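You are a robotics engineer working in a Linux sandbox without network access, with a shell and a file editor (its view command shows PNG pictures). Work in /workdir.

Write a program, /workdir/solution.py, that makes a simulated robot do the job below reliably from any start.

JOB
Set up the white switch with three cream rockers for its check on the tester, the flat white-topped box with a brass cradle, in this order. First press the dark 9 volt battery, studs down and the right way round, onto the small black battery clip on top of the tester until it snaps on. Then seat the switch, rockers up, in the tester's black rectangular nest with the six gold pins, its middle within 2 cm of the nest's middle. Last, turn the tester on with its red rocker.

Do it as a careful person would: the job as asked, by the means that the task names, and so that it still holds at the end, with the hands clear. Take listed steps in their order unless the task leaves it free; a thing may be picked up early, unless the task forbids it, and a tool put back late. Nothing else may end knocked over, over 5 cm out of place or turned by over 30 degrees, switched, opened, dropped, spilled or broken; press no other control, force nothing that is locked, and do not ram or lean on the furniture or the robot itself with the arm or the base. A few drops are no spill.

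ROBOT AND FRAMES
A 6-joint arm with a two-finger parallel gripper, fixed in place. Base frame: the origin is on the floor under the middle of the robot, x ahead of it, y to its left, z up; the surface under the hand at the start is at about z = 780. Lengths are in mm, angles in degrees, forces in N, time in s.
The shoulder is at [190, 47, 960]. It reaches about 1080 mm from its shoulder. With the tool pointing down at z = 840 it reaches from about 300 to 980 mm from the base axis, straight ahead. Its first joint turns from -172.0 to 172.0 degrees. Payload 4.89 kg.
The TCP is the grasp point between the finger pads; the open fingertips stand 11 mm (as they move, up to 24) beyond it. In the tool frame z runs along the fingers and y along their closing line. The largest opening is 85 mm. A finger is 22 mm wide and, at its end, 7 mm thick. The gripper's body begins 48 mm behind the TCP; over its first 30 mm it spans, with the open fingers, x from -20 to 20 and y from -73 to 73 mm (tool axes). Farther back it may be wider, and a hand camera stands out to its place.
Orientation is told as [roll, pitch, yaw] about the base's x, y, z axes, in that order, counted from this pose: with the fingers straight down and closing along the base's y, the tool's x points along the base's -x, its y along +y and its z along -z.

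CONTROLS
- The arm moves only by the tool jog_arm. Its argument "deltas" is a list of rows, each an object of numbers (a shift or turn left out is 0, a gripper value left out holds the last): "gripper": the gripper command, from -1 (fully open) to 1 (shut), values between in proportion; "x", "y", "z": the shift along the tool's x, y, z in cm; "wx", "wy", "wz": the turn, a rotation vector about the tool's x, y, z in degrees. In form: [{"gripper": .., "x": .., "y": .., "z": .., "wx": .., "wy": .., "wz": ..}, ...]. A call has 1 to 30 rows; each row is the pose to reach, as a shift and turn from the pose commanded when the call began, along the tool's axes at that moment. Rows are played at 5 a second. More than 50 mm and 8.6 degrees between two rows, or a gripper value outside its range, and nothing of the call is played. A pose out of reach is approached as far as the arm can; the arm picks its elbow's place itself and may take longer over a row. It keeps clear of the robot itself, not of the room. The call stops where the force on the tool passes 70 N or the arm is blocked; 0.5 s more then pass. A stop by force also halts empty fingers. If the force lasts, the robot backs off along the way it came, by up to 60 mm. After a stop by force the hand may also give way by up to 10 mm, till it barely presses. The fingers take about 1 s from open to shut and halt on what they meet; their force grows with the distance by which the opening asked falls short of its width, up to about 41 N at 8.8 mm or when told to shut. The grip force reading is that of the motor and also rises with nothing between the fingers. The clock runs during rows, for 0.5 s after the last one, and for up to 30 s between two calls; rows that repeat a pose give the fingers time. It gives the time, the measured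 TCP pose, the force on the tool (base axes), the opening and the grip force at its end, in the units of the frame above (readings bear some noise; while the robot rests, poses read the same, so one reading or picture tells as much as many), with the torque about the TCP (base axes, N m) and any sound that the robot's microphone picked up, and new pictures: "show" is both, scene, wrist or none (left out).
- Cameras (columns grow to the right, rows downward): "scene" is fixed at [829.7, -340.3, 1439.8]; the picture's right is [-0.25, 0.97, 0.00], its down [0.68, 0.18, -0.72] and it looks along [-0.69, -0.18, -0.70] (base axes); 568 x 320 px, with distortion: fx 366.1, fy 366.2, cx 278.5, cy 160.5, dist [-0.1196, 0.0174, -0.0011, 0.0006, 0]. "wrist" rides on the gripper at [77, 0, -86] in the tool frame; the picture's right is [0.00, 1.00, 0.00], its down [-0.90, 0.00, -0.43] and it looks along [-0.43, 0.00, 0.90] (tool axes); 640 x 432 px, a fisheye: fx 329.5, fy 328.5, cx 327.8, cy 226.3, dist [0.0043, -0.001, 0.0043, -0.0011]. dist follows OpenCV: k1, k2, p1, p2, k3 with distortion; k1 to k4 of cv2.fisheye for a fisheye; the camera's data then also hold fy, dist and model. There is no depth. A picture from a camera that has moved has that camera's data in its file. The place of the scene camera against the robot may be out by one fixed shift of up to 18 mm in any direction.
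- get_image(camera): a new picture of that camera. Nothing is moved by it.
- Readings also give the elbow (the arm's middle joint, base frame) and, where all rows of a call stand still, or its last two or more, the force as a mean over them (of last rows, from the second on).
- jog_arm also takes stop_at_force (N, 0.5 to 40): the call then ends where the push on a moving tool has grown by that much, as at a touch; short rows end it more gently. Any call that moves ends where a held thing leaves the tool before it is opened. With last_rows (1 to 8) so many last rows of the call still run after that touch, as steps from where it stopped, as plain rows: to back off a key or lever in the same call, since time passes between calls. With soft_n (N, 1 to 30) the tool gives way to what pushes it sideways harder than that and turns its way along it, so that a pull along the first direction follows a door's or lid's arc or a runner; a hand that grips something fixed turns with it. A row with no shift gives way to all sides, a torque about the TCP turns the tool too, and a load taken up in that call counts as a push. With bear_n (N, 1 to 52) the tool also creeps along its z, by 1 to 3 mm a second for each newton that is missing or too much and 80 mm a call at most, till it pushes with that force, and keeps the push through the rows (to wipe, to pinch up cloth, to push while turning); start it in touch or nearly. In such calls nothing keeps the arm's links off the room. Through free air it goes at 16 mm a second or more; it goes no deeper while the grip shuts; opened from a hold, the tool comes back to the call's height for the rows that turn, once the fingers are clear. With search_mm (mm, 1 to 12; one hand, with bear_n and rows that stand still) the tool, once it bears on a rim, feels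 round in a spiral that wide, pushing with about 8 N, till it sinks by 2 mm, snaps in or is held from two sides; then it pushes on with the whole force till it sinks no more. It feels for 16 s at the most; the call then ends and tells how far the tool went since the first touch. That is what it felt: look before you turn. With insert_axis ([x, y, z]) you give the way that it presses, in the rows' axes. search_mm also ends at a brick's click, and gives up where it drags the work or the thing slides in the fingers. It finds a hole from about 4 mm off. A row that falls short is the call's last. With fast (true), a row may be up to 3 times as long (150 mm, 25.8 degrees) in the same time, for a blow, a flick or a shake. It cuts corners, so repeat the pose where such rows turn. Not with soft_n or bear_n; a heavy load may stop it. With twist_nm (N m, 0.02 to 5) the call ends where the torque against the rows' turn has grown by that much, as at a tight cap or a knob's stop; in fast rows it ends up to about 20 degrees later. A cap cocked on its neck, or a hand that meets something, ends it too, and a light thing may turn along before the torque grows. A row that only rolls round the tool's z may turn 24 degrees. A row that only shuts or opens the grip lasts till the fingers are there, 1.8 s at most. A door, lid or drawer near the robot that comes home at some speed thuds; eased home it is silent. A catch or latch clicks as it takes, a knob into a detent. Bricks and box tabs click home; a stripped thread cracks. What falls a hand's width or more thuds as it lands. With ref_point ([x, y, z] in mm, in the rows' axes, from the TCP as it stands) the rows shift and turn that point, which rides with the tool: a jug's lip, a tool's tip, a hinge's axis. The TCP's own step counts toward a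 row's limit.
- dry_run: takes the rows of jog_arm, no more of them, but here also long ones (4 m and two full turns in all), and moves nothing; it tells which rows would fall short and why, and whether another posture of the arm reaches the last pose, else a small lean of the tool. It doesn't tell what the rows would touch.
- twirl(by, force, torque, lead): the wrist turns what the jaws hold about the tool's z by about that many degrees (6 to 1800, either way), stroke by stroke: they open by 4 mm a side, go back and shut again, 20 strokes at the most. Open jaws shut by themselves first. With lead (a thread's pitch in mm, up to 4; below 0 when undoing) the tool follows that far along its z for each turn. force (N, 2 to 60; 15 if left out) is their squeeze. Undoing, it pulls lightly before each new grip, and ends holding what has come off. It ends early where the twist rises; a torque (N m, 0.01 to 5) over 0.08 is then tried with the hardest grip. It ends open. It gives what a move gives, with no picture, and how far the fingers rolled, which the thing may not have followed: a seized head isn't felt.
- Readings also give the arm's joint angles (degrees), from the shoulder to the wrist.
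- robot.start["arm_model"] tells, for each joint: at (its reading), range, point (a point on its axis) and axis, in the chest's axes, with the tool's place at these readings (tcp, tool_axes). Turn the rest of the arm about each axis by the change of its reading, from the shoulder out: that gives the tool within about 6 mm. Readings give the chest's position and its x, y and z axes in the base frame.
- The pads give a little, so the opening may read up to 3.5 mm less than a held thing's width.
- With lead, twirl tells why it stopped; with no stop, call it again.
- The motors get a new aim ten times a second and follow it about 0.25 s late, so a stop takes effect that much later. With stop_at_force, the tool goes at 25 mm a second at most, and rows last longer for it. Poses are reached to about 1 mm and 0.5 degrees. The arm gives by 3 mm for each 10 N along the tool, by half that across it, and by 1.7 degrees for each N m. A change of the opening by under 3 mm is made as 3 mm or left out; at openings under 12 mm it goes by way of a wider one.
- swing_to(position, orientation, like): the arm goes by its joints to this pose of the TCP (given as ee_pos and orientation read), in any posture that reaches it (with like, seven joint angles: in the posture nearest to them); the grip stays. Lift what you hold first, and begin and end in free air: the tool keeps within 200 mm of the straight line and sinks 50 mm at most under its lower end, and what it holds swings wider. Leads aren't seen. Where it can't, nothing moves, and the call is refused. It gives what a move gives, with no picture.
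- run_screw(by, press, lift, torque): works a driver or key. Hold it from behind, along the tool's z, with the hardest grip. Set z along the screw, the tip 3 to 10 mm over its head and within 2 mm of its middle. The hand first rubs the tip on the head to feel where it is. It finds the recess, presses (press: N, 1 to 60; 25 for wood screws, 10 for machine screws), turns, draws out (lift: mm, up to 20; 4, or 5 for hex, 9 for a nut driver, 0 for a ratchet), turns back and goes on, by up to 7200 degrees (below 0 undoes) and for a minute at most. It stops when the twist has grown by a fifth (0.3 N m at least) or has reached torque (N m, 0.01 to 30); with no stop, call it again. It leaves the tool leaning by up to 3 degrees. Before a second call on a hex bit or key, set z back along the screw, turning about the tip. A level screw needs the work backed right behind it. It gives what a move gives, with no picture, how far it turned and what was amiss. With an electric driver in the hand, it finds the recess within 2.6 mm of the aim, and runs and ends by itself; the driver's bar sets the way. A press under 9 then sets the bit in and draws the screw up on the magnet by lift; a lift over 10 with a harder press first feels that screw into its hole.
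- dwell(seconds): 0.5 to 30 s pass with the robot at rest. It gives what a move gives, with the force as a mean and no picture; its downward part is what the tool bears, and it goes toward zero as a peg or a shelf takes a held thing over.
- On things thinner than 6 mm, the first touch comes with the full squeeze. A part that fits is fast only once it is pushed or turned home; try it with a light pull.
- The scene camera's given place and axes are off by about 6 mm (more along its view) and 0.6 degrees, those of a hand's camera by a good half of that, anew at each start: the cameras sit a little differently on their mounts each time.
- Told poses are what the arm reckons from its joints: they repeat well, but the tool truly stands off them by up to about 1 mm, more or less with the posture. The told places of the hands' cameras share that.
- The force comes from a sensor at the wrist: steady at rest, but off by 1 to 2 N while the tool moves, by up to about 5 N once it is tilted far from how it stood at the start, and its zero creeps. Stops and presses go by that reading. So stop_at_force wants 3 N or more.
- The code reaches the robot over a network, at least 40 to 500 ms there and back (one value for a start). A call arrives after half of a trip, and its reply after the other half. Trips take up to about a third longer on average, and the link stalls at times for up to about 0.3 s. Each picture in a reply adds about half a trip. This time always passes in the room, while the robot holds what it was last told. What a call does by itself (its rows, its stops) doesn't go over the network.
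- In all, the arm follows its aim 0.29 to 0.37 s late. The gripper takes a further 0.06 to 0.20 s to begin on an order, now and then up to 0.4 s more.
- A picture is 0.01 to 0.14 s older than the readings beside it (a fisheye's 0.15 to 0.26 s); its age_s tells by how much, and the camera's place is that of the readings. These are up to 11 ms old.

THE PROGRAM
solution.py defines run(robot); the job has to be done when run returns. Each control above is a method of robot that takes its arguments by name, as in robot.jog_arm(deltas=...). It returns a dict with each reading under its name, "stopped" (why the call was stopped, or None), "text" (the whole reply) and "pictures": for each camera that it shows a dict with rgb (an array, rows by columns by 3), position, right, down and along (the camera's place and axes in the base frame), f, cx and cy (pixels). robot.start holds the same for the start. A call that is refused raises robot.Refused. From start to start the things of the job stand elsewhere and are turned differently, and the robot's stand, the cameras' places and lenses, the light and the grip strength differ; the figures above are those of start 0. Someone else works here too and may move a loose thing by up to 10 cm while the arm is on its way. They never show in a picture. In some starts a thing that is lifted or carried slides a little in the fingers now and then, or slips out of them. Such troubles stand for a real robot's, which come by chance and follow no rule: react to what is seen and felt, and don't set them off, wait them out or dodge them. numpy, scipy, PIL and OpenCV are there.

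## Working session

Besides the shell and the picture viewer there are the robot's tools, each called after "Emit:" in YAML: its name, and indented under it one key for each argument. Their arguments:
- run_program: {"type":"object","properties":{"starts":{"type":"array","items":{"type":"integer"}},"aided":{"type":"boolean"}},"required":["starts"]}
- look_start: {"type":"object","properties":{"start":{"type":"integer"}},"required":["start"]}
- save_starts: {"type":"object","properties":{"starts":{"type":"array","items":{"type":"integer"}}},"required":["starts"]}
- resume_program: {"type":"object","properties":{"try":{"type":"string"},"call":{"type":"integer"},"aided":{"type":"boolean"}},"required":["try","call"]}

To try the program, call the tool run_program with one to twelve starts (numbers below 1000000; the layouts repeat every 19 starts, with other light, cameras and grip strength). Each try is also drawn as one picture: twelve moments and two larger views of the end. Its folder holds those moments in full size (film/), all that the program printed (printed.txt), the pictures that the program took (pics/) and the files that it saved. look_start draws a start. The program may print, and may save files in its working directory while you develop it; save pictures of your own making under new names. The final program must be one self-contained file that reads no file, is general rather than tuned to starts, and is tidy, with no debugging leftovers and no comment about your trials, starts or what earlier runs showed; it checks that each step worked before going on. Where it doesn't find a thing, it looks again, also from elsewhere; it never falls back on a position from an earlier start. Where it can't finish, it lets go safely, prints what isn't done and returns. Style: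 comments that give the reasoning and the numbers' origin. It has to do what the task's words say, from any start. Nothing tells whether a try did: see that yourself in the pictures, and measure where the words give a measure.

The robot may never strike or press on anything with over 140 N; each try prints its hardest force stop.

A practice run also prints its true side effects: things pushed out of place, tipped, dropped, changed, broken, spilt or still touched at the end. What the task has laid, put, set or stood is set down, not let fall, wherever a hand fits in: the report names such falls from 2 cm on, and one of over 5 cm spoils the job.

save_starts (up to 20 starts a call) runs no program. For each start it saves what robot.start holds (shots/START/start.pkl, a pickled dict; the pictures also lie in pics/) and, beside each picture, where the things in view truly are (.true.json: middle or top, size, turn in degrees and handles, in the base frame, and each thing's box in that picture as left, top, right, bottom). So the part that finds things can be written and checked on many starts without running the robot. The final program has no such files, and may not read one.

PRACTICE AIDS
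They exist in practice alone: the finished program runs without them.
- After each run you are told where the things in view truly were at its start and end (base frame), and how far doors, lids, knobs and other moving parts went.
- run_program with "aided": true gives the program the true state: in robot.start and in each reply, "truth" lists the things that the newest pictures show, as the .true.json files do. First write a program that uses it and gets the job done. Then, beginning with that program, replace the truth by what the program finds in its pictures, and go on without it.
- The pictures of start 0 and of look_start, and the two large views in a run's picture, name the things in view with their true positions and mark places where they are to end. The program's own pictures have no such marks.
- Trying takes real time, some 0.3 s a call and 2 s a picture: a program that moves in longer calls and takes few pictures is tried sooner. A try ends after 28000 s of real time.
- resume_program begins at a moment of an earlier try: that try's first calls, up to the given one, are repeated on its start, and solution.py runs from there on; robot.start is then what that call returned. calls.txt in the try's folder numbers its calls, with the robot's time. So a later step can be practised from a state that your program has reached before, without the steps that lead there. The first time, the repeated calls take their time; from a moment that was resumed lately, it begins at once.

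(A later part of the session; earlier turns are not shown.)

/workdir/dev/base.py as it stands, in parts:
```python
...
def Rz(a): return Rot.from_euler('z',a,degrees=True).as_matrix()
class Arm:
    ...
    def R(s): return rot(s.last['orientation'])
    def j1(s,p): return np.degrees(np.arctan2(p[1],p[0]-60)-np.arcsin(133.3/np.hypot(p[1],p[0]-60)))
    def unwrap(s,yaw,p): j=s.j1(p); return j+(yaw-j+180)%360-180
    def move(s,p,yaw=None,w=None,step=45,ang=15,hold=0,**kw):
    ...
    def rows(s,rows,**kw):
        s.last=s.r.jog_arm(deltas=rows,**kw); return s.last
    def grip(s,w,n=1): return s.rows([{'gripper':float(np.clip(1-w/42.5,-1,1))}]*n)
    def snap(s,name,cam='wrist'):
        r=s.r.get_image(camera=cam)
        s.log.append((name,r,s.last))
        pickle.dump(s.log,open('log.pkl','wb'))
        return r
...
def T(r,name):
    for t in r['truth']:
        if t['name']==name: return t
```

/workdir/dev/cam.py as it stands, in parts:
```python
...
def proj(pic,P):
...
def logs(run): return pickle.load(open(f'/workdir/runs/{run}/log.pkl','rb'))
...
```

```bash
cd /workdir; cat runs/006_start2/map.txt
```

```text
180.0 (0, 0, 0) pos [ 0.2 -0.5] z 865.2 F [-0.4  0.4  4.7] 0.0 0 [819.0, 866.0] None
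180.0 (-4, 0, 0) pos [-4.2 -0. ] z 866.0 F [-0.8  0.8  5. ] 0.0 0 [820.0, 867.0] None
180.0 (-3, 0, 0) pos [-3.   0.4] z 865.4 F [-0.8  0.4  4.5] 0.0 0 [820.0, 867.0] None
180.0 (-2, 0, 0) pos [-1.5 -0.3] z 865.2 F [-0.2  0.6  4.9] 0.0 1 [819.0, 866.0] None
180.0 (-1, 0, 0) pos [-1.3  0.2] z 865.2 F [-0.5  0.4  4.7] 0.0 1 [819.0, 866.0] None
180.0 (1, 0, 0) pos [ 1.3 -0.1] z 864.9 F [-0.9 -0.4  4.9] 0.0 1 [820.0, 867.0] None
180.0 (2, 0, 0) pos [2.5 0.5] z 865.9 F [-0.5  0.4  5.1] 0.0 1 [820.0, 867.0] None
180.0 (3, 0, 0) pos [2.8 0.1] z 865.9 F [-0.3  0.2  4.8] 0.0 1 [820.0, 867.0] None
180.0 (4, 0, 0) pos [3.8 0.4] z 865.8 F [-0.4  0.7  4.8] 0.0 1 [820.0, 867.0] None
180.0 (0, -4, 0) pos [ 0.8 -4.2] z 865.8 F [-0.4  0.3  5. ] 0.0 1 [820.0, 867.0] None
180.0 (0, -3, 0) pos [ 0.  -3.2] z 865.8 F [-0.5  0.5  4.7] 0.0 1 [820.0, 867.0] None
180.0 (0, -2, 0) pos [ 0.2 -2.2] z 864.8 F [-0.8  0.7  4.9] 0.0 0 [820.0, 867.0] None
180.0 (0, -1, 0) pos [ 0.7 -1.3] z 865.0 F [-0.3  0.3  4.7] 0.0 0 [819.0, 866.0] None
180.0 (0, 1, 0) pos [-0.1  1. ] z 865.1 F [-0.9  0.6  5. ] 0.0 0 [820.0, 867.0] None
180.0 (0, 2, 0) pos [0.1 1.9] z 865.1 F [-0.7  0.6  4.6] 0.0 0 [820.0, 867.0] None
180.0 (0, 3, 0) pos [0.7 2.9] z 865.0 F [-0.9  0.5  5. ] 0.0 0 [820.0, 867.0] None
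180.0 (0, 4, 0) pos [0.3 4. ] z 865.9 F [-0.7  0.8  4.8] 0.0 0 [820.0, 867.0] None
180.0 (0, 0, -10) pos [-0.1 -0.4] z 865.7 F [-1.   0.4  5. ] -10.0 0 [820.0, 867.0] None
180.0 (0, 0, -5) pos [-0.2 -0. ] z 864.7 F [-0.7  0.4  4.8] -5.0 0 [819.0, 866.0] None
180.0 (0, 0, 5) pos [-0.1 -0.2] z 864.6 F [-0.3  0.5  4.8] 5.0 0 [819.0, 866.0] None
180.0 (0, 0, 10) pos [-0.  -0.1] z 864.7 F [-0.6  0.6  4.8] 10.0 0 [820.0, 867.0] None
180.0 (0, 0, 0) pos [-0.  -0.2] z 864.7 F [-0.7  0.6  4.6] 0.0 0 [819.0, 866.0] None
0.0 (0, 0, 0) pos [-0.1 -0.2] z 865.3 F [-0.6  0.6  4.7] 180.0 0 [820.0, 867.0] None
0.0 (-4, 0, 0) pos [-3.7  0.2] z 865.7 F [-0.9  0.4  4.6] 180.0 0 [820.0, 867.0] None
0.0 (-3, 0, 0) pos [-3.  -0.4] z 865.1 F [-0.8  0.6  4.6] 180.0 0 [820.0, 867.0] None
0.0 (-2, 0, 0) pos [-2.   0.2] z 865.2 F [-0.5  0.9  4.9] 180.0 0 [820.0, 867.0] None
0.0 (-1, 0, 0) pos [-1.1  0.2] z 865.3 F [-0.7  0.6  4.6] 180.0 0 [820.0, 867.0] None
0.0 (1, 0, 0) pos [ 0.7 -0.4] z 865.5 F [-0.5  0.6  4.6] 180.0 0 [820.0, 867.0] None
0.0 (2, 0, 0) pos [ 2.8 -0.2] z 865.4 F [-1.2  0.9  4.7] 180.0 0 [820.0, 867.0] None
0.0 (3, 0, 0) pos [2.5 0. ] z 865.2 F [-0.4  0.8  5. ] 180.0 0 [820.0, 867.0] None
0.0 (4, 0, 0) pos [ 3.7 -0.4] z 865.6 F [-0.9  0.8  5. ] 180.0 0 [820.0, 867.0] None
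0.0 (0, -4, 0) pos [ 0.2 -3.7] z 864.8 F [-0.5  0.8  4.8] 180.0 0 [820.0, 867.0] None
0.0 (0, -3, 0) pos [ 0.3 -2.9] z 865.0 F [-0.6  0.4  4.9] 180.0 0 [820.0, 867.0] None
0.0 (0, -2, 0) pos [ 0. -2.] z 864.9 F [-0.7  1.2  4.8] 180.0 0 [820.0, 867.0] None
0.0 (0, -1, 0) pos [ 0.  -1.1] z 865.5 F [-1.3  0.8  4.7] 180.0 0 [820.0, 867.0] None
0.0 (0, 1, 0) pos [0.1 0.8] z 865.1 F [-1.1  0.8  5. ] 180.0 0 [820.0, 867.0] None
0.0 (0, 2, 0) pos [0.3 2.6] z 865.5 F [-0.7  0.9  4.8] 180.0 0 [820.0, 867.0] None
0.0 (0, 3, 0) pos [0.2 3.4] z 865.2 F [-1.   0.7  4.8] 180.0 0 [820.0, 867.0] None
0.0 (0, 4, 0) pos [-0.5  4.4] z 865.5 F [-0.7  1.3  5. ] 180.0 0 [820.0, 867.0] None
0.0 (0, 0, -10) pos [ 0.  -0.1] z 865.2 F [-0.8  0.9  5.1] 170.0 0 [820.0, 867.0] None
0.0 (0, 0, -5) pos [0.1 0.1] z 864.6 F [-0.5  0.8  4.6] 175.0 0 [820.0, 867.0] None
0.0 (0, 0, 5) pos [0.1 0.7] z 865.2 F [-0.5  0.4  5.1] 185.0 0 [820.0, 867.0] None
0.0 (0, 0, 10) pos [ 0.1 -0.2] z 865.4 F [-0.9  0.4  5.1] 190.0 0 [820.0, 867.0] None
0.0 (0, 0, 0) pos [-0.2 -0.1] z 864.7 F [-0.8  0.6  5. ] 180.0 0 [820.0, 867.0] None
```

```bash
cd /workdir; cat dev/base.py > solution.py; cat >> solution.py <<'E'
def run(robot):
    a=Arm(robot); B='9 volt battery'; TE='continuity tester'
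    out=open('out.txt','w')
    def pr(n):
        t=T(robot.get_image(camera='wrist'),B); l=a.last
        print(n,l['ee_pos'],l.get('mean force'),l['gripper_width'],l['finger_force'],l.get('heard'),t and (t['centre'],t['yaw'],t['tilt'],t['foot_top_z']),file=out,flush=True)
    a.move([330,-560,1080],-45,hold=2); r=robot.get_image(camera='wrist')
    b=np.array(T(r,B)['centre']); te=T(r,TE); c=np.array(te['centre']); ty=te['yaw']; k=c+Rz(ty)@[87,41.6,0]
    # low looks with the tool upright, from the far side of the tester
    for yaw,off in ((0,[-70,0,0]),(-90,[-70,0,0])):
        p=b+Rz(yaw)@off
        a.move([a.p[0],a.p[1],900]); a.move([p[0],p[1],900],yaw); a.move([p[0],p[1],803],yaw,step=15,hold=3); a.snap('low')
    a.move([a.p[0],a.p[1],900])
    g=[x for x in (0,180) if abs(a.unwrap(180+x,b)-a.j1(b))<165][0]
    a.move([b[0],b[1],900],180+g,w=45); a.move([b[0],b[1],827],step=20,hold=1); a.grip(0); a.move([b[0],b[1],900],step=20)
    if a.last['gripper_width']<10: return
    for yaw in (ty+g+180,ty+g):
        a.move([k[0],k[1],900],yaw,hold=2)
        d=np.array(T(robot.get_image(camera='wrist'),B)['centre'])-a.p; d[2]=0; p=k-(d if np.linalg.norm(d)>1.5 else 0)
        a.move([p[0],p[1],878],yaw,hold=1)
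        a.move([p[0],p[1],858],yaw,step=1.5,stop_at_force=3); a.rows([{}]*4,bear_n=4); pr('touch'); z=a.p[2]
        a.grip(28); pr('open'); a.move([p[0],p[1],905],yaw,step=15); a.move([k[0],k[1],905],yaw,hold=1); a.snap('stands'); a.grip(0); pr('up')
        a.move([k[0],k[1],880],yaw,step=1.5,stop_at_force=3); pr('top')
        for f in (6,10,14,18,22,26,30,35,40):
            a.rows([{}]*5,bear_n=f); pr('bear %d'%f)
            if a.last.get('heard'): break
        snapped=a.last.get('heard')
        a.move([k[0],k[1],905],yaw,step=10); a.grip(30); pr('off'); a.snap('pressed')
        if snapped: break
        a.move([k[0],k[1],867],yaw,step=10); a.grip(0); a.move([k[0],k[1],900],yaw,step=10); pr('relift')
        if a.last['gripper_width']<10: return
E
```

```text
(no output)
```

Emit:
run_program:
  starts: [14,16]
  aided: true

```text
start 14: the program ran to its end; ended at 102 s after 85 calls; force stops 0; side effects: none; picture: runs/007_start14/film.png
truly, at the start (base frame, mm): continuity tester middle [562.0, -439.0, 810.0], turned -153.0 degrees; white triple switch middle [338.0, -732.0, 792.0], turned 177.0 degrees; tester nest top [628.0, -413.0, 816.0], turned -153.0 degrees; tester power switch middle [466.0, -435.0, 819.0], turned to -7.0 degrees (shut -7.0, open 7.0); 9 volt battery middle [200.0, -480.0, 803.0], turned 180.0 degrees; clear-handled screwdriver middle [145.0, -734.0, 788.0], turned -73.0 degrees; short red wire middle [-66.0, -595.0, 782.0], turned 154.0 degrees; single-stripped white lead middle [187.0, -715.0, 782.0], turned 102.0 degrees; orange combination pliers middle [-95.0, -663.0, 789.0], turned -69.0 degrees; single-stripped blue lead middle [170.0, -762.0, 782.0], turned 89.0 degrees; pliers handle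 middle [-125.0, -653.0, 789.0], turned to 0.0 degrees (shut 0.0, open 30.0); half-stripped blue wire middle [139.0, -796.0, 782.0], turned 94.0 degrees; short red wire middle [-54.0, -750.0, 782.0], turned 63.0 degrees; short red wire middle [-14.0, -784.0, 781.0], turned -149.0 degrees; white switch third rocker middle [339.0, -713.0, 804.0], turned to 7.0 degrees (shut -7.0, open 7.0); blue insulation offcut middle [-48.0, -775.0, 782.0], turned 40.0 degrees
truly, at the end (base frame, mm): continuity tester middle [561.0, -440.0, 810.0], turned -153.0 degrees; white triple switch middle [338.0, -732.0, 792.0], turned 177.0 degrees; tester nest top [627.0, -415.0, 816.0], turned -153.0 degrees; tester power switch middle [465.0, -436.0, 819.0], turned to -7.0 degrees (shut -7.0, open 7.0); 9 volt battery middle [502.0, -516.0, 841.0], turned -153.0 degrees; sprung contact pin middle [611.0, -400.0, 818.0], slid to -0.0 (shut 0.0, open 2.0); sprung contact pin middle [642.0, -429.0, 818.0], slid to -0.0 (shut 0.0, open 2.0); sprung contact pin middle [633.0, -411.0, 818.0], slid to -0.0 (shut 0.0, open 2.0); sprung contact pin middle [624.0, -394.0, 818.0], slid to -0.0 (shut 0.0, open 2.0); cream surface socket middle [508.0, -699.0, 800.0], turned -174.0 degrees; white switch third rocker middle [339.0, -713.0, 804.0], turned to 7.0 degrees (shut -7.0, open 7.0); white switch second rocker middle [338.0, -732.0, 804.0], turned to 7.0 degrees (shut -7.0, open 7.0); white switch first rocker middle [337.0, -751.0, 804.0], turned to -7.0 degrees (shut -7.0, open 7.0); tall blue housing middle [835.0, -615.0, 812.0], turned 166.0 degrees; white triple socket middle [548.0, -863.0, 800.0], turned 173.0 degrees; single-stripped white lead middle [187.0, -715.0, 782.0],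 turned 102.0 degrees
truly, parts that move: tester power switch turns from -7 (shut) to 7 (open) degrees: -7 at the start, -7 to -7 on the way, -7 at the end; pliers handle turns from 0 (shut) to 30 (open) degrees: 0 at the start, 0 to 0 on the way, 0 at the end; white switch third rocker turns from -7 (shut) to 7 (open) degrees: 7 at the start, 7 to 7 on the way, 7 at the end; white switch second rocker turns from -7 (shut) to 7 (open) degrees: 7 at the start, 7 to 7 on the way, 7 at the end; white switch first rocker turns from -7 (shut) to 7 (open) degrees: -7 at the start, -7 to -7 on the way, -7 at the end; earth terminal screw turns from 0 (shut) to 540 (open) degrees: 0 at the start, 0 to 0 on the way, 0 at the end; neutral terminal screw turns from 0 (shut) to 540 (open) degrees: 0 at the start, 0 to 0 on the way, 0 at the end; live terminal screw turns from 0 (shut) to 540 (open) degrees: 0 at the start, 0 to 0 on the way, 0 at the end

start 16: the program ran to its end; ended at 114 s after 80 calls; force stops 0; side effects: none; picture: runs/007_start16/film.png
truly, at the start (base frame, mm): continuity tester middle [521.0, -470.0, 810.0], turned 47.0 degrees; white triple switch middle [117.0, -742.0, 792.0], turned 177.0 degrees; tester nest top [468.0, -516.0, 816.0], turned 47.0 degrees; tester power switch middle [613.0, -440.0, 819.0], turned to -7.0 degrees (shut -7.0, open 7.0); white switch third rocker middle [118.0, -723.0, 804.0], turned to 7.0 degrees (shut -7.0, open 7.0); 9 volt battery middle [250.0, -530.0, 803.0], turned 180.0 degrees; white switch second rocker middle [117.0, -742.0, 804.0], turned to 7.0 degrees (shut -7.0, open 7.0); short red wire middle [-16.0, -645.0, 782.0], turned 154.0 degrees; white switch first rocker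 middle [116.0, -761.0, 804.0], turned to -7.0 degrees (shut -7.0, open 7.0); orange combination pliers middle [-45.0, -713.0, 789.0], turned -69.0 degrees; clear-handled screwdriver middle [195.0, -784.0, 788.0], turned -73.0 degrees; pliers handle middle [-75.0, -703.0, 789.0], turned to 0.0 degrees (shut 0.0, open 30.0); single-stripped white lead middle [237.0, -765.0, 782.0], turned 102.0 degrees; short red wire middle [-4.0, -800.0, 782.0], turned 63.0 degrees; single-stripped blue lead middle [220.0, -812.0, 782.0], turned 89.0 degrees; blue insulation offcut middle [2.0, -825.0, 782.0], turned 40.0 degrees
truly, at the end (base frame, mm): continuity tester middle [521.0, -470.0, 810.0], turned 47.0 degrees; white triple switch middle [117.0, -742.0, 792.0], turned 177.0 degrees; tester nest top [468.0, -516.0, 816.0], turned 47.0 degrees; tester power switch middle [613.0, -441.0, 819.0], turned to -7.0 degrees (shut -7.0, open 7.0); 9 volt battery middle [550.0, -378.0, 841.0], turned 47.0 degrees; sprung contact pin middle [487.0, -525.0, 818.0], slid to -0.0 (shut 0.0, open 2.0); sprung contact pin middle [449.0, -508.0, 818.0], slid to -0.0 (shut 0.0, open 2.0); sprung contact pin middle [463.0, -522.0, 818.0], slid to -0.0 (shut 0.0, open 2.0); sprung contact pin middle [478.0, -535.0, 818.0], slid to -0.0 (shut 0.0, open 2.0); cream surface socket middle [558.0, -749.0, 800.0], turned -174.0 degrees
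truly, parts that move: tester power switch turns from -7 (shut) to 7 (open) degrees: -7 at the start, -7 to -7 on the way, -7 at the end; white switch third rocker turns from -7 (shut) to 7 (open) degrees: 7 at the start, 7 to 7 on the way, 7 at the end; white switch second rocker turns from -7 (shut) to 7 (open) degrees: 7 at the start, 7 to 7 on the way, 7 at the end; white switch first rocker turns from -7 (shut) to 7 (open) degrees: -7 at the start, -7 to -7 on the way, -7 at the end; pliers handle turns from 0 (shut) to 30 (open) degrees: 0 at the start, 0 to 0 on the way, 0 at the end; sprung contact pin slides from 0 (shut) to 2 (open) mm: -0 at the start, -0 to -0 on the way, -0 at the end
```

```bash
cd /workdir; cat runs/007_start*/out.txt
```

```text
touch [504.7, -515.1, 867.2] [-0.77, 0.08, 3.38] 17.2 35.8 None ([504.0, -515.0, 843.0], 27.0, 0, [820.0, 867.0])
open [504.7, -515.0, 867.2] [-0.29, -0.59, -0.15] 28.0 0.1 None ([504.0, -516.0, 843.0], 27.0, 0, [820.0, 867.0])
up [503.5, -515.0, 905.2] [0.38, 0.6, -0.41] 0.0 28.4 None ([504.0, -516.0, 843.0], 27.0, 0, [820.0, 867.0])
top [502.9, -515.7, 890.7] None 0.0 28.3 None ([504.0, -516.0, 843.0], 27.0, 0, [820.0, 867.0])
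bear 6 [503.1, -516.1, 890.7] [-0.72, 0.92, 5.78] 0.0 25.9 None ([504.0, -516.0, 843.0], 27.0, 1, [820.0, 867.0])
bear 10 [503.4, -516.3, 890.8] [-0.92, 1.62, 9.61] 0.0 25.9 None ([504.0, -516.0, 843.0], 27.0, 1, [820.0, 867.0])
bear 14 [503.4, -516.3, 890.8] [-0.85, 1.93, 13.63] 0.0 26.2 None ([504.0, -516.0, 843.0], 27.0, 1, [820.0, 867.0])
bear 18 [503.1, -516.1, 890.8] [-0.43, 2.42, 17.55] 0.0 25.7 None ([504.0, -516.0, 843.0], 27.0, 1, [820.0, 867.0])
bear 22 [503.6, -516.5, 890.8] [-0.83, 2.59, 21.0] 0.0 25.9 None ([504.0, -516.0, 843.0], 27.0, 1, [820.0, 867.0])
bear 26 [503.4, -516.2, 890.8] [-1.29, 2.79, 24.74] 0.0 26.0 None ([504.0, -516.0, 843.0], 27.0, 1, [820.0, 867.0])
bear 30 [503.3, -516.1, 890.7] [-0.93, 3.26, 29.18] 0.0 26.1 None ([504.0, -516.0, 843.0], 27.0, 1, [820.0, 867.0])
bear 35 [504.1, -517.0, 890.6] [-1.48, 4.14, 34.15] 0.0 25.4 None ([505.0, -516.0, 843.0], 27.0, 2, [820.0, 867.0])
bear 40 [504.1, -517.0, 890.6] [-1.98, 4.4, 39.2] 0.0 25.5 None ([505.0, -516.0, 843.0], 27.0, 2, [820.0, 867.0])
off [502.9, -515.1, 890.7] [0.4, -0.17, 0.11] 30.0 0.1 None ([504.0, -515.0, 843.0], 28.0, 0, [820.0, 867.0])
relift [503.3, -515.8, 900.0] None 17.2 35.7 None ([504.0, -515.0, 882.0], 27.0, 1, [858.0, 905.0])
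touch [503.9, -516.0, 861.3] [-0.24, -0.31, 2.87] 17.2 36.0 None ([502.0, -517.0, 843.0], -153.0, 1, [819.0, 866.0])
open [503.8, -515.9, 859.5] [-0.33, -0.05, 0.79] 28.0 0.0 None ([502.0, -516.0, 843.0], -153.0, 0, [819.0, 866.0])
up [503.2, -515.4, 904.3] [-0.23, 0.53, -0.21] 0.0 28.4 None ([502.0, -516.0, 843.0], -153.0, 0, [819.0, 866.0])
top [503.7, -515.6, 890.0] None 0.0 28.1 None ([502.0, -517.0, 843.0], -153.0, 0, [819.0, 866.0])
bear 6 [503.9, -515.8, 889.9] [-0.14, 1.29, 5.93] 0.0 25.8 None ([503.0, -517.0, 843.0], -153.0, 0, [819.0, 866.0])
bear 10 [504.1, -515.9, 889.8] [-0.35, 1.89, 9.57] 0.0 25.7 None ([503.0, -517.0, 842.0], -153.0, 1, [819.0, 866.0])
bear 14 [503.8, -515.9, 889.7] [0.07, 2.2, 13.47] 0.0 26.3 None ([503.0, -517.0, 842.0], -153.0, 1, [819.0, 866.0])
bear 18 [503.9, -515.8, 888.9] [-0.75, 2.71, 16.28] 0.0 26.1 snap ([503.0, -517.0, 841.0], -153.0, 1, [818.0, 865.0])
off [502.8, -515.2, 897.3] [-0.42, -1.1, -0.24] 30.0 0.1 None ([502.0, -516.0, 841.0], -153.0, 0, [818.0, 865.0])
touch [549.7, -378.3, 867.3] [-0.63, 0.07, 2.87] 17.3 26.2 None ([550.0, -379.0, 843.0], -133.0, 1, [820.0, 867.0])
open [550.0, -378.1, 866.4] [-0.4, -0.17, 1.14] 27.9 0.1 None ([550.0, -378.0, 843.0], -133.0, 0, [820.0, 867.0])
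up [549.8, -378.8, 905.2] [-0.42, -0.02, -0.6] 0.0 18.9 None ([550.0, -378.0, 843.0], -133.0, 0, [820.0, 867.0])
top [549.8, -378.0, 890.5] None 0.0 19.4 None ([550.0, -379.0, 843.0], -133.0, 0, [820.0, 867.0])
bear 6 [550.0, -378.2, 890.5] [-0.42, 0.62, 5.18] 0.0 19.7 None ([550.0, -379.0, 843.0], -133.0, 1, [820.0, 867.0])
bear 10 [550.2, -378.4, 890.5] [-0.73, 0.93, 8.94] 0.0 19.5 None ([551.0, -379.0, 843.0], -133.0, 1, [820.0, 867.0])
bear 14 [550.0, -378.2, 890.4] [-1.18, 0.83, 13.21] 0.0 19.7 None ([550.0, -379.0, 843.0], -133.0, 1, [820.0, 867.0])
bear 18 [550.0, -378.1, 890.4] [-1.53, 1.03, 17.2] 0.0 16.1 None ([550.0, -379.0, 843.0], -133.0, 0, [820.0, 867.0])
bear 22 [550.1, -378.3, 890.4] [-2.01, 1.21, 21.24] 0.0 15.9 None ([551.0, -379.0, 843.0], -133.0, 1, [820.0, 867.0])
bear 26 [550.2, -378.4, 890.4] [-2.31, 1.62, 25.46] 0.0 16.4 None ([551.0, -379.0, 843.0], -133.0, 1, [820.0, 867.0])
bear 30 [550.1, -378.3, 890.3] [-2.32, 2.02, 29.29] 0.0 15.9 None ([551.0, -379.0, 843.0], -133.0, 1, [820.0, 867.0])
bear 35 [550.8, -378.5, 890.3] [-2.92, 1.91, 33.82] 0.0 15.6 None ([551.0, -379.0, 843.0], -133.0, 1, [820.0, 867.0])
bear 40 [551.0, -379.4, 890.4] [-2.75, 2.47, 39.34] 0.0 19.4 None ([551.0, -379.0, 843.0], -133.0, 2, [820.0, 867.0])
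off [549.1, -377.3, 890.7] [-0.48, -0.65, -0.1] 29.9 0.0 None ([550.0, -379.0, 843.0], -133.0, 0, [820.0, 867.0])
relift [549.7, -378.0, 900.5] None 17.3 25.9 None ([550.0, -379.0, 882.0], -133.0, 0, [859.0, 905.0])
touch [548.9, -378.0, 862.9] [-1.37, 0.19, 3.5] 17.3 26.1 None ([550.0, -378.0, 843.0], 47.0, 0, [819.0, 866.0])
open [548.2, -378.0, 861.6] [-0.89, -0.05, 0.96] 27.9 0.0 None ([550.0, -378.0, 843.0], 47.0, 0, [819.0, 866.0])
up [550.3, -377.9, 905.9] [-0.75, -0.16, -0.07] 0.0 20.4 None ([550.0, -378.0, 843.0], 47.0, 0, [819.0, 866.0])
top [550.2, -377.9, 889.9] None 0.0 20.1 None ([549.0, -378.0, 843.0], 47.0, 0, [819.0, 866.0])
bear 6 [550.6, -378.3, 889.7] [-1.45, 0.4, 5.63] 0.0 15.6 None ([550.0, -379.0, 842.0], 47.0, 0, [819.0, 866.0])
bear 10 [550.5, -378.1, 888.6] [-1.45, 1.46, 8.85] 0.0 15.7 snap ([550.0, -378.0, 841.0], 47.0, 0, [818.0, 865.0])
off [549.5, -378.1, 901.2] [0.42, -0.53, -0.11] 29.9 0.0 None ([550.0, -378.0, 841.0], 47.0, 0, [818.0, 865.0])
```

```bash
cd /workdir/dev; cat > t6.py <<'E'
from cam import *
rows=[]
for run,b in (('007_start14',[200,-480,790]),('007_start16',[250,-530,790])):
    L=logs(run); ims=[]
    for n,r,l in L[:2]:
        p=r['pictures']['wrist']; u,v=proj(p,b)
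        c=cv2.getRectSubPix(p['rgb'][...,::-1].copy(),(70,70),(float(u),float(v)))
        c=(255*(c/255.)**.6).astype(np.uint8)
        ims.append(cv2.resize(c,None,fx=6,fy=6,interpolation=cv2.INTER_CUBIC))
    rows+=ims
L=logs('005_start0'); ims=[]
for n,r,l in L:
    if n in('carried','sw','rocker','end'):
        p=r['pictures']['wrist']; u,v=proj(p,[211,-559,789]); print(n,u,v)
        if 0<u<640 and 0<v<432:
            c=cv2.getRectSubPix(p['rgb'][...,::-1].copy(),(105,105),(float(u),float(v))); ims.append(cv2.resize(c,None,fx=4,fy=4,interpolation=cv2.INTER_CUBIC))
ims=(ims+[ims[0]*0]*4)[:4]
cv2.imwrite('a.png',np.vstack([np.hstack(rows),np.hstack(ims)]))
E
python3 t6.py
```

```text
carried 214.18740866977657 316.83300011097225
sw 170.60504077890863 5.269694284650285
carried 17.094438896892427 115.17819427261855
rocker 171.29730093188593 224.0693104903868
end 204.34987744989445 190.4838176997597
```

View /workdir/dev/a.png

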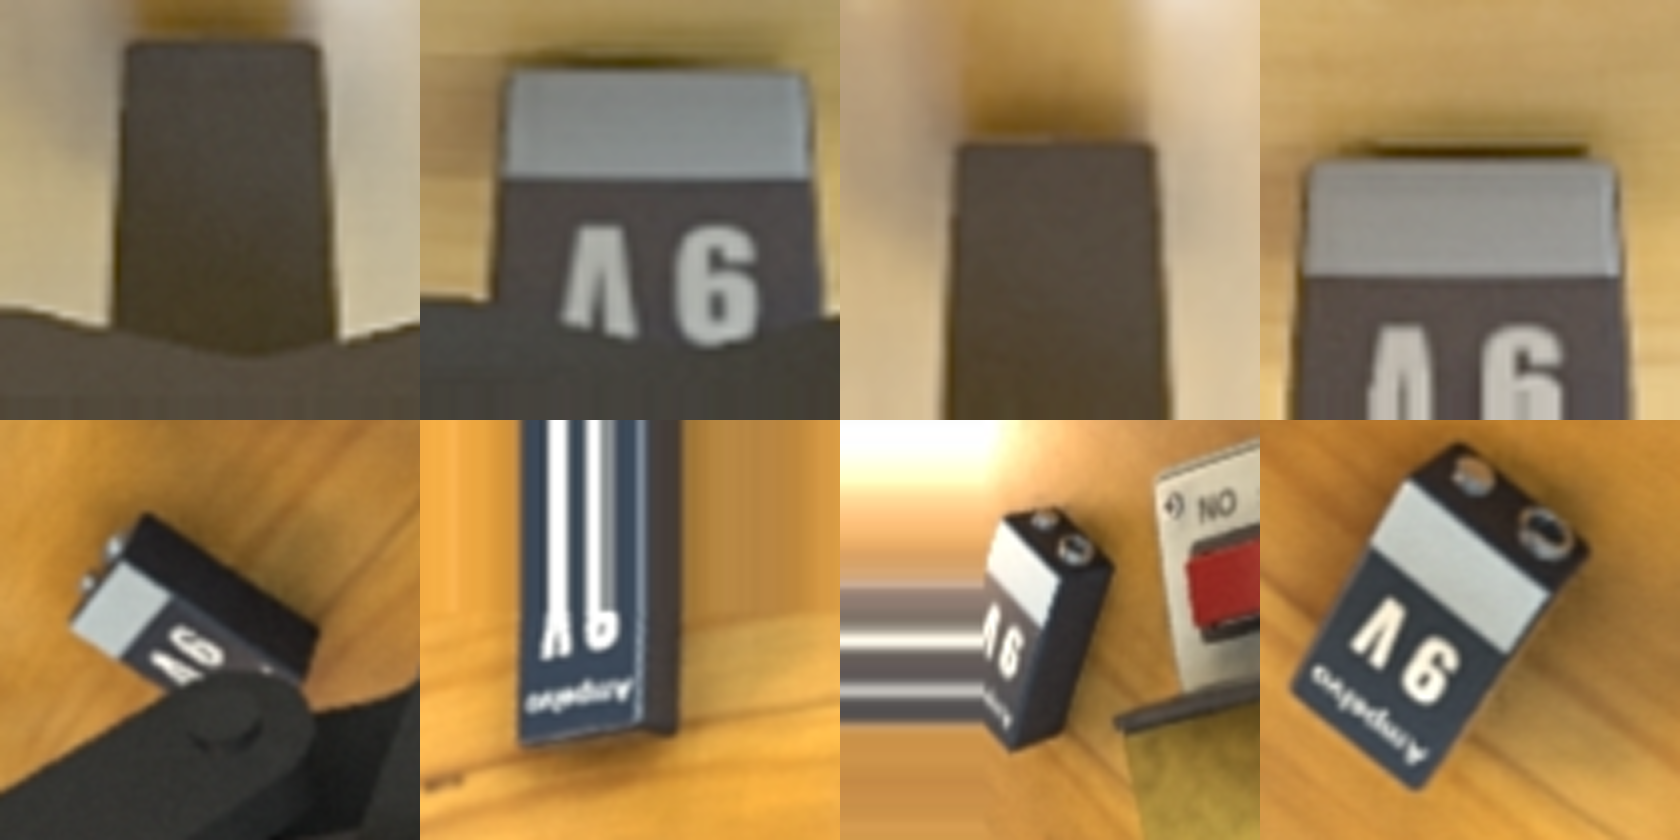

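```bash
cd /workdir; cat dev/base.py > solution.py; cat >> solution.py <<'E'
def run(robot):
    a=Arm(robot); K={}; B,S,TE='9 volt battery','white triple switch','continuity tester'
    out=open('out.txt','w')
    def P(*x): print('t%.0f'%a.last['clock'],*x,file=out,flush=True)
    held=[None,None]
    def look(n):
        r=robot.get_image(camera='wrist')
        for t in r['truth']:
            o=K.get(t['name'])
            if o and t['name'] in (B,S,TE) and t['name']!=held[0] and np.linalg.norm(np.subtract(o['centre'],t['centre']))>4: P(n,'MOVED',t['name'],o['centre'],o['yaw'],'->',t['centre'],t['yaw'],t['tilt'])
            K[t['name']]=t
        if held[0]:
            t=K[held[0]]; d=np.r_[a.R.T@(t['centre']-a.p),(t['yaw']-a.last['orientation'][2])%180,t['tilt']]
            if held[1] is not None and np.abs((d-held[1]+90)%180-90).max()>1.9: P(n,'SLID',held[0],(d-held[1]).round(1)); held[1]=d
            if held[1] is None: held[1]=d
    def carry(name,pts):
        for n,p,y in pts:
            a.move(p,y,step=25,hold=1)
            if a.last['gripper_width']<8 or a.last['stopped']:
                P(n,'LOST',name,a.last['ee_pos'],a.last['stopped'] and a.last['stopped'][:45],a.last.get('heard')); held[0]=None; robot.dwell(seconds=1); a.move(a.p*[1,1,0]+[0,0,960]); look('after'); a.snap('lost'); return False
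            look(n)
        return True
    for t in robot.start['truth']: K[t['name']]=t
    a.move([330,-560,1080],-45,hold=2); look('over')
    for name in (B,S):
      for rep in range(3):
        if K[name]['tilt']>10: break
        for z in (930,870):
            b=np.array(K[name]['centre']); gy=K[name]['yaw']+(0 if name==B else 90); gy=gy if abs(a.unwrap(gy,b)-a.j1(b))<=90 else gy+180
            if z>900: a.move([b[0],b[1]+(0 if name==B else 40),900],gy,w=85,hold=1)
            else: a.move([b[0],b[1],z],gy,hold=1)
            look('approach')
        b=np.array(K[name]['centre']); p=b if name==B else b+Rz(gy)@[-25,0,0]; z=827 if name==B else 812
        a.move([p[0],p[1],z],gy,step=15,hold=1); look('down'); a.grip(0); held[:]=[name,None]; look('grip')
        if rep==0: P('grip',name,a.last['finger_force'])
        c=np.array(K[TE]['centre'])
        ok=carry(name,[('lift1',[p[0],p[1],z+25],gy),('lift2',[p[0],p[1],z+50],gy),('lift3',[p[0],p[1],900],gy),('mid',[(p[0]+c[0])/2,(p[1]+c[1])/2,900],gy),('there',[c[0],c[1],900],gy),('turn',[c[0],c[1],900],-80),('back',[p[0],p[1],900],gy),('low',[p[0],p[1],z+15],gy)])
        if ok:
            a.move([p[0],p[1],z-15],gy,step=3,stop_at_force=3); a.grip(80); a.move([p[0],p[1],900],gy); look('put'); held[0]=None
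    a.move([600,-250,1100],-30)
E
```

```text
(no output)
```

Emit:
run_program:
  starts: [4,5,6,7,8,9,10,12]
  aided: true

```text
start 4: the program ran to its end; ended at 160 s after 171 calls; force stops 0; side effects: none; picture: runs/008_start4/film.png
truly, at the start (base frame, mm): continuity tester middle [470.0, -454.0, 810.0], turned 76.0 degrees; white triple switch middle [323.0, -675.0, 792.0], turned 177.0 degrees; tester nest top [446.0, -520.0, 816.0], turned 76.0 degrees; tester power switch middle [536.0, -384.0, 819.0], turned to -7.0 degrees (shut -7.0, open 7.0); 9 volt battery middle [250.0, -530.0, 803.0], turned 180.0 degrees; short red wire middle [-16.0, -645.0, 782.0], turned 154.0 degrees; orange combination pliers middle [-45.0, -713.0, 789.0], turned -69.0 degrees; pliers handle middle [-75.0, -703.0, 789.0], turned to 0.0 degrees (shut 0.0, open 30.0); clear-handled screwdriver middle [195.0, -784.0, 788.0], turned -73.0 degrees; white switch third rocker middle [324.0, -656.0, 804.0], turned to 7.0 degrees (shut -7.0, open 7.0); white switch second rocker middle [323.0, -675.0, 804.0], turned to 7.0 degrees (shut -7.0, open 7.0); single-stripped white lead middle [237.0, -765.0, 782.0], turned 102.0 degrees; white switch first rocker middle [322.0, -694.0, 804.0], turned to -7.0 degrees (shut -7.0, open 7.0); short red wire middle [-4.0, -800.0, 782.0], turned 63.0 degrees; single-stripped blue lead middle [220.0, -812.0, 782.0], turned 89.0 degrees; blue insulation offcut middle [2.0, -825.0, 782.0], turned 40.0 degrees
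truly, at the end (base frame, mm): continuity tester middle [470.0, -454.0, 810.0], turned 76.0 degrees; white triple switch middle [324.0, -675.0, 792.0], turned 177.0 degrees; tester nest top [446.0, -520.0, 816.0], turned 76.0 degrees; tester power switch middle [536.0, -384.0, 819.0], turned to -7.0 degrees (shut -7.0, open 7.0)
truly, parts that move: tester power switch turns from -7 (shut) to 7 (open) degrees: -7 at the start, -7 to -7 on the way, -7 at the end; pliers handle turns from 0 (shut) to 30 (open) degrees: 0 at the start, 0 to 0 on the way, 0 at the end; white switch third rocker turns from -7 (shut) to 7 (open) degrees: 7 at the start, 7 to 7 on the way, 7 at the end; white switch second rocker turns from -7 (shut) to 7 (open) degrees: 7 at the start, 7 to 7 on the way, 7 at the end; white switch first rocker turns from -7 (shut) to 7 (open) degrees: -7 at the start, -7 to -7 on the way, -7 at the end; sprung contact pin slides from 0 (shut) to 2 (open) mm: -0 at the start, -0 to -0 on the way, -0 at the end

start 5: the program ran to its end; ended at 153 s after 158 calls; force stops 0; side effects: none; picture: runs/008_start5/film.png
truly, at the start (base frame, mm): continuity tester middle [355.0, -557.0, 810.0], turned 111.0 degrees; white triple switch middle [298.0, -788.0, 792.0], turned 177.0 degrees; tester nest top [373.0, -625.0, 816.0], turned 111.0 degrees; tester power switch middle [370.0, -462.0, 819.0], turned to -7.0 degrees (shut -7.0, open 7.0); 9 volt battery middle [200.0, -530.0, 803.0], turned 180.0 degrees
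truly, at the end (base frame, mm): continuity tester middle [355.0, -557.0, 810.0], turned 111.0 degrees; white triple switch middle [276.0, -732.0, 792.0], turned 176.0 degrees; tester nest top [373.0, -625.0, 816.0], turned 111.0 degrees; tester power switch middle [370.0, -462.0, 819.0], turned to -7.0 degrees (shut -7.0, open 7.0)
truly, parts that move: tester power switch turns from -7 (shut) to 7 (open) degrees: -7 at the start, -7 to -7 on the way, -7 at the end; white switch third rocker turns from -7 (shut) to 7 (open) degrees: 7 at the start, 7 to 7 on the way, 7 at the end; white switch second rocker turns from -7 (shut) to 7 (open) degrees: 7 at the start, 7 to 7 on the way, 7 at the end; white switch first rocker turns from -7 (shut) to 7 (open) degrees: -7 at the start, -7 to -7 on the way, -7 at the end; sprung contact pin slides from 0 (shut) to 2 (open) mm: -0 at the start, -0 to -0 on the way, -0 at the end

start 6: the program ran to its end; ended at 214 s after 171 calls; force stops 0; side effects: none; picture: runs/008_start6/film.png
truly, at the start (base frame, mm): continuity tester middle [588.0, -456.0, 810.0], turned 124.0 degrees; white triple switch middle [295.0, -721.0, 792.0], turned 177.0 degrees; tester nest top [621.0, -518.0, 816.0], turned 124.0 degrees; tester power switch middle [580.0, -360.0, 819.0], turned to -7.0 degrees (shut -7.0, open 7.0); short red wire middle [-17.0, -645.0, 782.0], turned 154.0 degrees; orange combination pliers middle [-45.0, -713.0, 789.0], turned -69.0 degrees; pliers handle middle [-75.0, -703.0, 789.0], turned to 0.0 degrees (shut 0.0, open 30.0); light blue cable middle [-109.0, -776.0, 788.0]; short red wire middle [-4.0, -800.0, 782.0], turned 63.0 degrees; 9 volt battery middle [250.0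, -530.0, 803.0], turned 180.0 degrees; blue insulation offcut middle [2.0, -825.0, 782.0], turned 40.0 degrees; white cable middle [-150.0, -804.0, 792.0]; clear-handled screwdriver middle [195.0, -784.0, 788.0], turned -73.0 degrees; short red wire middle [35.0, -834.0, 781.0], turned -149.0 degrees; copper snippet middle [4.0, -847.0, 781.0], turned -168.0 degrees; short red wire middle [-15.0, -870.0, 782.0], turned 177.0 degrees
truly, at the end (base frame, mm): continuity tester middle [588.0, -456.0, 810.0], turned 124.0 degrees; white triple switch middle [295.0, -721.0, 792.0], turned 177.0 degrees; tester nest top [621.0, -518.0, 816.0], turned 124.0 degrees; tester power switch middle [580.0, -360.0, 819.0], turned to -7.0 degrees (shut -7.0, open 7.0)
truly, parts that move: tester power switch turns from -7 (shut) to 7 (open) degrees: -7 at the start, -7 to -7 on the way, -7 at the end; pliers handle turns from 0 (shut) to 30 (open) degrees: 0 at the start, 0 to 0 on the way, 0 at the end; white switch third rocker turns from -7 (shut) to 7 (open) degrees: 7 at the start, 7 to 7 on the way, 7 at the end; white switch second rocker turns from -7 (shut) to 7 (open) degrees: 7 at the start, 7 to 7 on the way, 7 at the end; white switch first rocker turns from -7 (shut) to 7 (open) degrees: -7 at the start, -7 to -7 on the way, -7 at the end

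start 7: the program ran to its end; ended at 176 s after 171 calls; force stops 0; side effects: none; picture: runs/008_start7/film.png
truly, at the start (base frame, mm): continuity tester middle [526.0, -530.0, 810.0], turned 19.0 degrees; white triple switch middle [315.0, -729.0, 792.0], turned 177.0 degrees; tester nest top [457.0, -545.0, 816.0], turned 19.0 degrees; tester power switch middle [621.0, -548.0, 819.0], turned to -7.0 degrees (shut -7.0, open 7.0); 9 volt battery middle [250.0, -530.0, 803.0], turned 180.0 degrees; short red wire middle [-16.0, -645.0, 782.0], turned 154.0 degrees; orange combination pliers middle [-45.0, -713.0, 789.0], turned -69.0 degrees; pliers handle middle [-75.0, -703.0, 789.0], turned to 0.0 degrees (shut 0.0, open 30.0); clear-handled screwdriver middle [195.0, -784.0, 788.0], turned -73.0 degrees; single-stripped white lead middle [237.0, -765.0, 782.0], turned 102.0 degrees; white switch third rocker middle [316.0, -710.0, 804.0], turned to 7.0 degrees (shut -7.0, open 7.0); short red wire middle [-4.0, -800.0, 782.0], turned 63.0 degrees; light blue cable middle [-109.0, -776.0, 788.0]; white switch second rocker middle [315.0, -729.0, 804.0], turned to 7.0 degrees (shut -7.0, open 7.0)
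truly, at the end (base frame, mm): continuity tester middle [526.0, -530.0, 810.0], turned 19.0 degrees; white triple switch middle [313.0, -731.0, 792.0], turned 177.0 degrees; tester nest top [457.0, -545.0, 816.0], turned 19.0 degrees; tester power switch middle [621.0, -548.0, 819.0], turned to -7.0 degrees (shut -7.0, open 7.0)
truly, parts that move: tester power switch turns from -7 (shut) to 7 (open) degrees: -7 at the start, -7 to -7 on the way, -7 at the end; pliers handle turns from 0 (shut) to 30 (open) degrees: 0 at the start, 0 to 0 on the way, 0 at the end; white switch third rocker turns from -7 (shut) to 7 (open) degrees: 7 at the start, 7 to 7 on the way, 7 at the end; white switch second rocker turns from -7 (shut) to 7 (open) degrees: 7 at the start, 7 to 7 on the way, 7 at the end; white switch first rocker turns from -7 (shut) to 7 (open) degrees: -7 at the start, -7 to -7 on the way, -7 at the end; sprung contact pin slides from 0 (shut) to 2 (open) mm: -0 at the start, -0 to -0 on the way, -0 at the end

start 8: the program ran to its end; ended at 150 s after 122 calls; force stops 0; side effects: tester/cap tipped; picture: runs/008_start8/film.png
truly, at the start (base frame, mm): continuity tester middle [436.0, -534.0, 810.0], turned 172.0 degrees; white triple switch middle [45.0, -740.0, 792.0], turned 177.0 degrees; tester nest top [504.0, -551.0, 816.0], turned 172.0 degrees; tester power switch middle [360.0, -475.0, 819.0], turned to -7.0 degrees (shut -7.0, open 7.0); 9 volt battery middle [200.0, -580.0, 803.0], turned 180.0 degrees; white switch third rocker middle [46.0, -721.0, 804.0], turned to 7.0 degrees (shut -7.0, open 7.0); white switch second rocker middle [45.0, -740.0, 804.0], turned to 7.0 degrees (shut -7.0, open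 7.0); white switch first rocker middle [44.0, -759.0, 804.0], turned to -7.0 degrees (shut -7.0, open 7.0); clear-handled screwdriver middle [145.0, -834.0, 788.0], turned -73.0 degrees; single-stripped white lead middle [187.0, -815.0, 782.0], turned 102.0 degrees; short red wire middle [-66.0, -695.0, 782.0], turned 154.0 degrees
truly, at the end (base frame, mm): continuity tester middle [436.0, -534.0, 810.0], turned 172.0 degrees; white triple switch middle [218.0, -675.0, 792.0], turned 162.0 degrees; tester nest top [504.0, -551.0, 816.0], turned 172.0 degrees; tester power switch middle [360.0, -475.0, 819.0], turned to -7.0 degrees (shut -7.0, open 7.0)
truly, parts that move: tester power switch turns from -7 (shut) to 7 (open) degrees: -7 at the start, -7 to -7 on the way, -7 at the end; white switch third rocker turns from -7 (shut) to 7 (open) degrees: 7 at the start, 7 to 7 on the way, 7 at the end; white switch second rocker turns from -7 (shut) to 7 (open) degrees: 7 at the start, 7 to 7 on the way, 7 at the end; white switch first rocker turns from -7 (shut) to 7 (open) degrees: -7 at the start, -7 to -7 on the way, -7 at the end; pliers handle turns from 0 (shut) to 30 (open) degrees: 0 at the start, 0 to 0 on the way, 0 at the end; sprung contact pin slides from 0 (shut) to 2 (open) mm: -0 at the start, -0 to -0 on the way, -0 at the end

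start 9: the program ran to its end; ended at 156 s after 156 calls; force stops 0; side effects: none; picture: runs/008_start9/film.png
truly, at the start (base frame, mm): continuity tester middle [603.0, -512.0, 810.0], turned 107.0 degrees; white triple switch middle [229.0, -652.0, 792.0], turned 177.0 degrees; tester nest top [617.0, -581.0, 816.0], turned 107.0 degrees; tester power switch middle [623.0, -418.0, 819.0], turned to -7.0 degrees (shut -7.0, open 7.0); 9 volt battery middle [250.0, -580.0, 803.0], turned 180.0 degrees
truly, at the end (base frame, mm): continuity tester middle [603.0, -512.0, 810.0], turned 107.0 degrees; white triple switch middle [229.0, -653.0, 792.0], turned 178.0 degrees; tester nest top [617.0, -581.0, 816.0], turned 107.0 degrees; tester power switch middle [623.0, -418.0, 819.0], turned to -7.0 degrees (shut -7.0, open 7.0)
truly, parts that move: tester power switch turns from -7 (shut) to 7 (open) degrees: -7 at the start, -7 to -7 on the way, -7 at the end; white switch third rocker turns from -7 (shut) to 7 (open) degrees: 7 at the start, 7 to 7 on the way, 7 at the end; white switch second rocker turns from -7 (shut) to 7 (open) degrees: 7 at the start, 7 to 7 on the way, 7 at the end; white switch first rocker turns from -7 (shut) to 7 (open) degrees: -7 at the start, -7 to -7 on the way, -7 at the end; pliers handle turns from 0 (shut) to 30 (open) degrees: 0 at the start, 0 to 0 on the way, 0 at the end

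start 10: the program ran to its end; ended at 183 s after 143 calls; force stops 0; side effects: tester/cap tipped; picture: runs/008_start10/film.png
truly, at the start (base frame, mm): continuity tester middle [483.0, -526.0, 810.0], turned -110.0 degrees; white triple switch middle [122.0, -664.0, 792.0], turned 177.0 degrees; tester nest top [514.0, -463.0, 816.0], turned -110.0 degrees; tester power switch middle [410.0, -589.0, 819.0], turned to -7.0 degrees (shut -7.0, open 7.0); 9 volt battery middle [250.0, -580.0, 803.0], turned 180.0 degrees; white switch third rocker middle [123.0, -645.0, 804.0], turned to 7.0 degrees (shut -7.0, open 7.0); white switch second rocker middle [122.0, -664.0, 804.0], turned to 7.0 degrees (shut -7.0, open 7.0); white switch first rocker middle [121.0, -683.0, 804.0], turned to -7.0 degrees (shut -7.0, open 7.0)
truly, at the end (base frame, mm): continuity tester middle [485.0, -526.0, 810.0], turned -109.0 degrees; white triple switch middle [124.0, -633.0, 792.0], turned 178.0 degrees; tester nest top [515.0, -463.0, 816.0], turned -109.0 degrees; tester power switch middle [412.0, -590.0, 819.0], turned to -7.0 degrees (shut -7.0, open 7.0)
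truly, parts that move: tester power switch turns from -7 (shut) to 7 (open) degrees: -7 at the start, -7 to -7 on the way, -7 at the end; white switch third rocker turns from -7 (shut) to 7 (open) degrees: 7 at the start, 7 to 7 on the way, 7 at the end; white switch second rocker turns from -7 (shut) to 7 (open) degrees: 7 at the start, 7 to 7 on the way, 7 at the end; white switch first rocker turns from -7 (shut) to 7 (open) degrees: -7 at the start, -7 to -7 on the way, -7 at the end; pliers handle turns from 0 (shut) to 30 (open) degrees: 0 at the start, 0 to 0 on the way, 0 at the end; sprung contact pin slides from 0 (shut) to 2 (open) mm: -0 at the start, -0 to -0 on the way, -0 at the end

start 12: the program ran to its end; ended at 232 s after 171 calls; force stops 0; side effects: none; picture: runs/008_start12/film.png
truly, at the start (base frame, mm): continuity tester middle [419.0, -442.0, 810.0], turned 141.0 degrees; white triple switch middle [58.0, -567.0, 792.0], turned 177.0 degrees; tester nest top [469.0, -492.0, 816.0], turned 141.0 degrees; tester power switch middle [383.0, -352.0, 819.0], turned to -7.0 degrees (shut -7.0, open 7.0); white switch second rocker middle [58.0, -567.0, 804.0], turned to 7.0 degrees (shut -7.0, open 7.0); white switch third rocker middle [59.0, -548.0, 804.0], turned to 7.0 degrees (shut -7.0, open 7.0); white switch first rocker middle [57.0, -586.0, 804.0], turned to -7.0 degrees (shut -7.0, open 7.0); 9 volt battery middle [200.0, -480.0, 803.0], turned 180.0 degrees; clear-handled screwdriver middle [145.0, -734.0, 788.0], turned -73.0 degrees; single-stripped white lead middle [187.0, -715.0, 782.0], turned 102.0 degrees; short red wire middle [-66.0, -595.0, 782.0], turned 154.0 degrees; single-stripped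 blue lead middle [170.0, -762.0, 782.0], turned 89.0 degrees; orange combination pliers middle [-95.0, -663.0, 789.0], turned -69.0 degrees; red insulation offcut middle [-3.0, -755.0, 782.0], turned 46.0 degrees; copper snippet middle [10.0, -763.0, 781.0], turned 163.0 degrees; half-stripped blue wire middle [139.0, -796.0, 782.0], turned 94.0 degrees
truly, at the end (base frame, mm): continuity tester middle [419.0, -442.0, 810.0], turned 141.0 degrees; white triple switch middle [58.0, -565.0, 792.0], turned 177.0 degrees; tester nest top [469.0, -492.0, 816.0], turned 141.0 degrees; tester power switch middle [383.0, -352.0, 819.0], turned to -7.0 degrees (shut -7.0, open 7.0)
truly, parts that move: tester power switch turns from -7 (shut) to 7 (open) degrees: -7 at the start, -7 to -7 on the way, -7 at the end; white switch second rocker turns from -7 (shut) to 7 (open) degrees: 7 at the start, 7 to 7 on the way, 7 at the end; white switch third rocker turns from -7 (shut) to 7 (open) degrees: 7 at the start, 7 to 7 on the way, 7 at the end; white switch first rocker turns from -7 (shut) to 7 (open) degrees: -7 at the start, -7 to -7 on the way, -7 at the end; pliers handle turns from 0 (shut) to 30 (open) degrees: 0 at the start, 0 to 0 on the way, 0 at the end
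```

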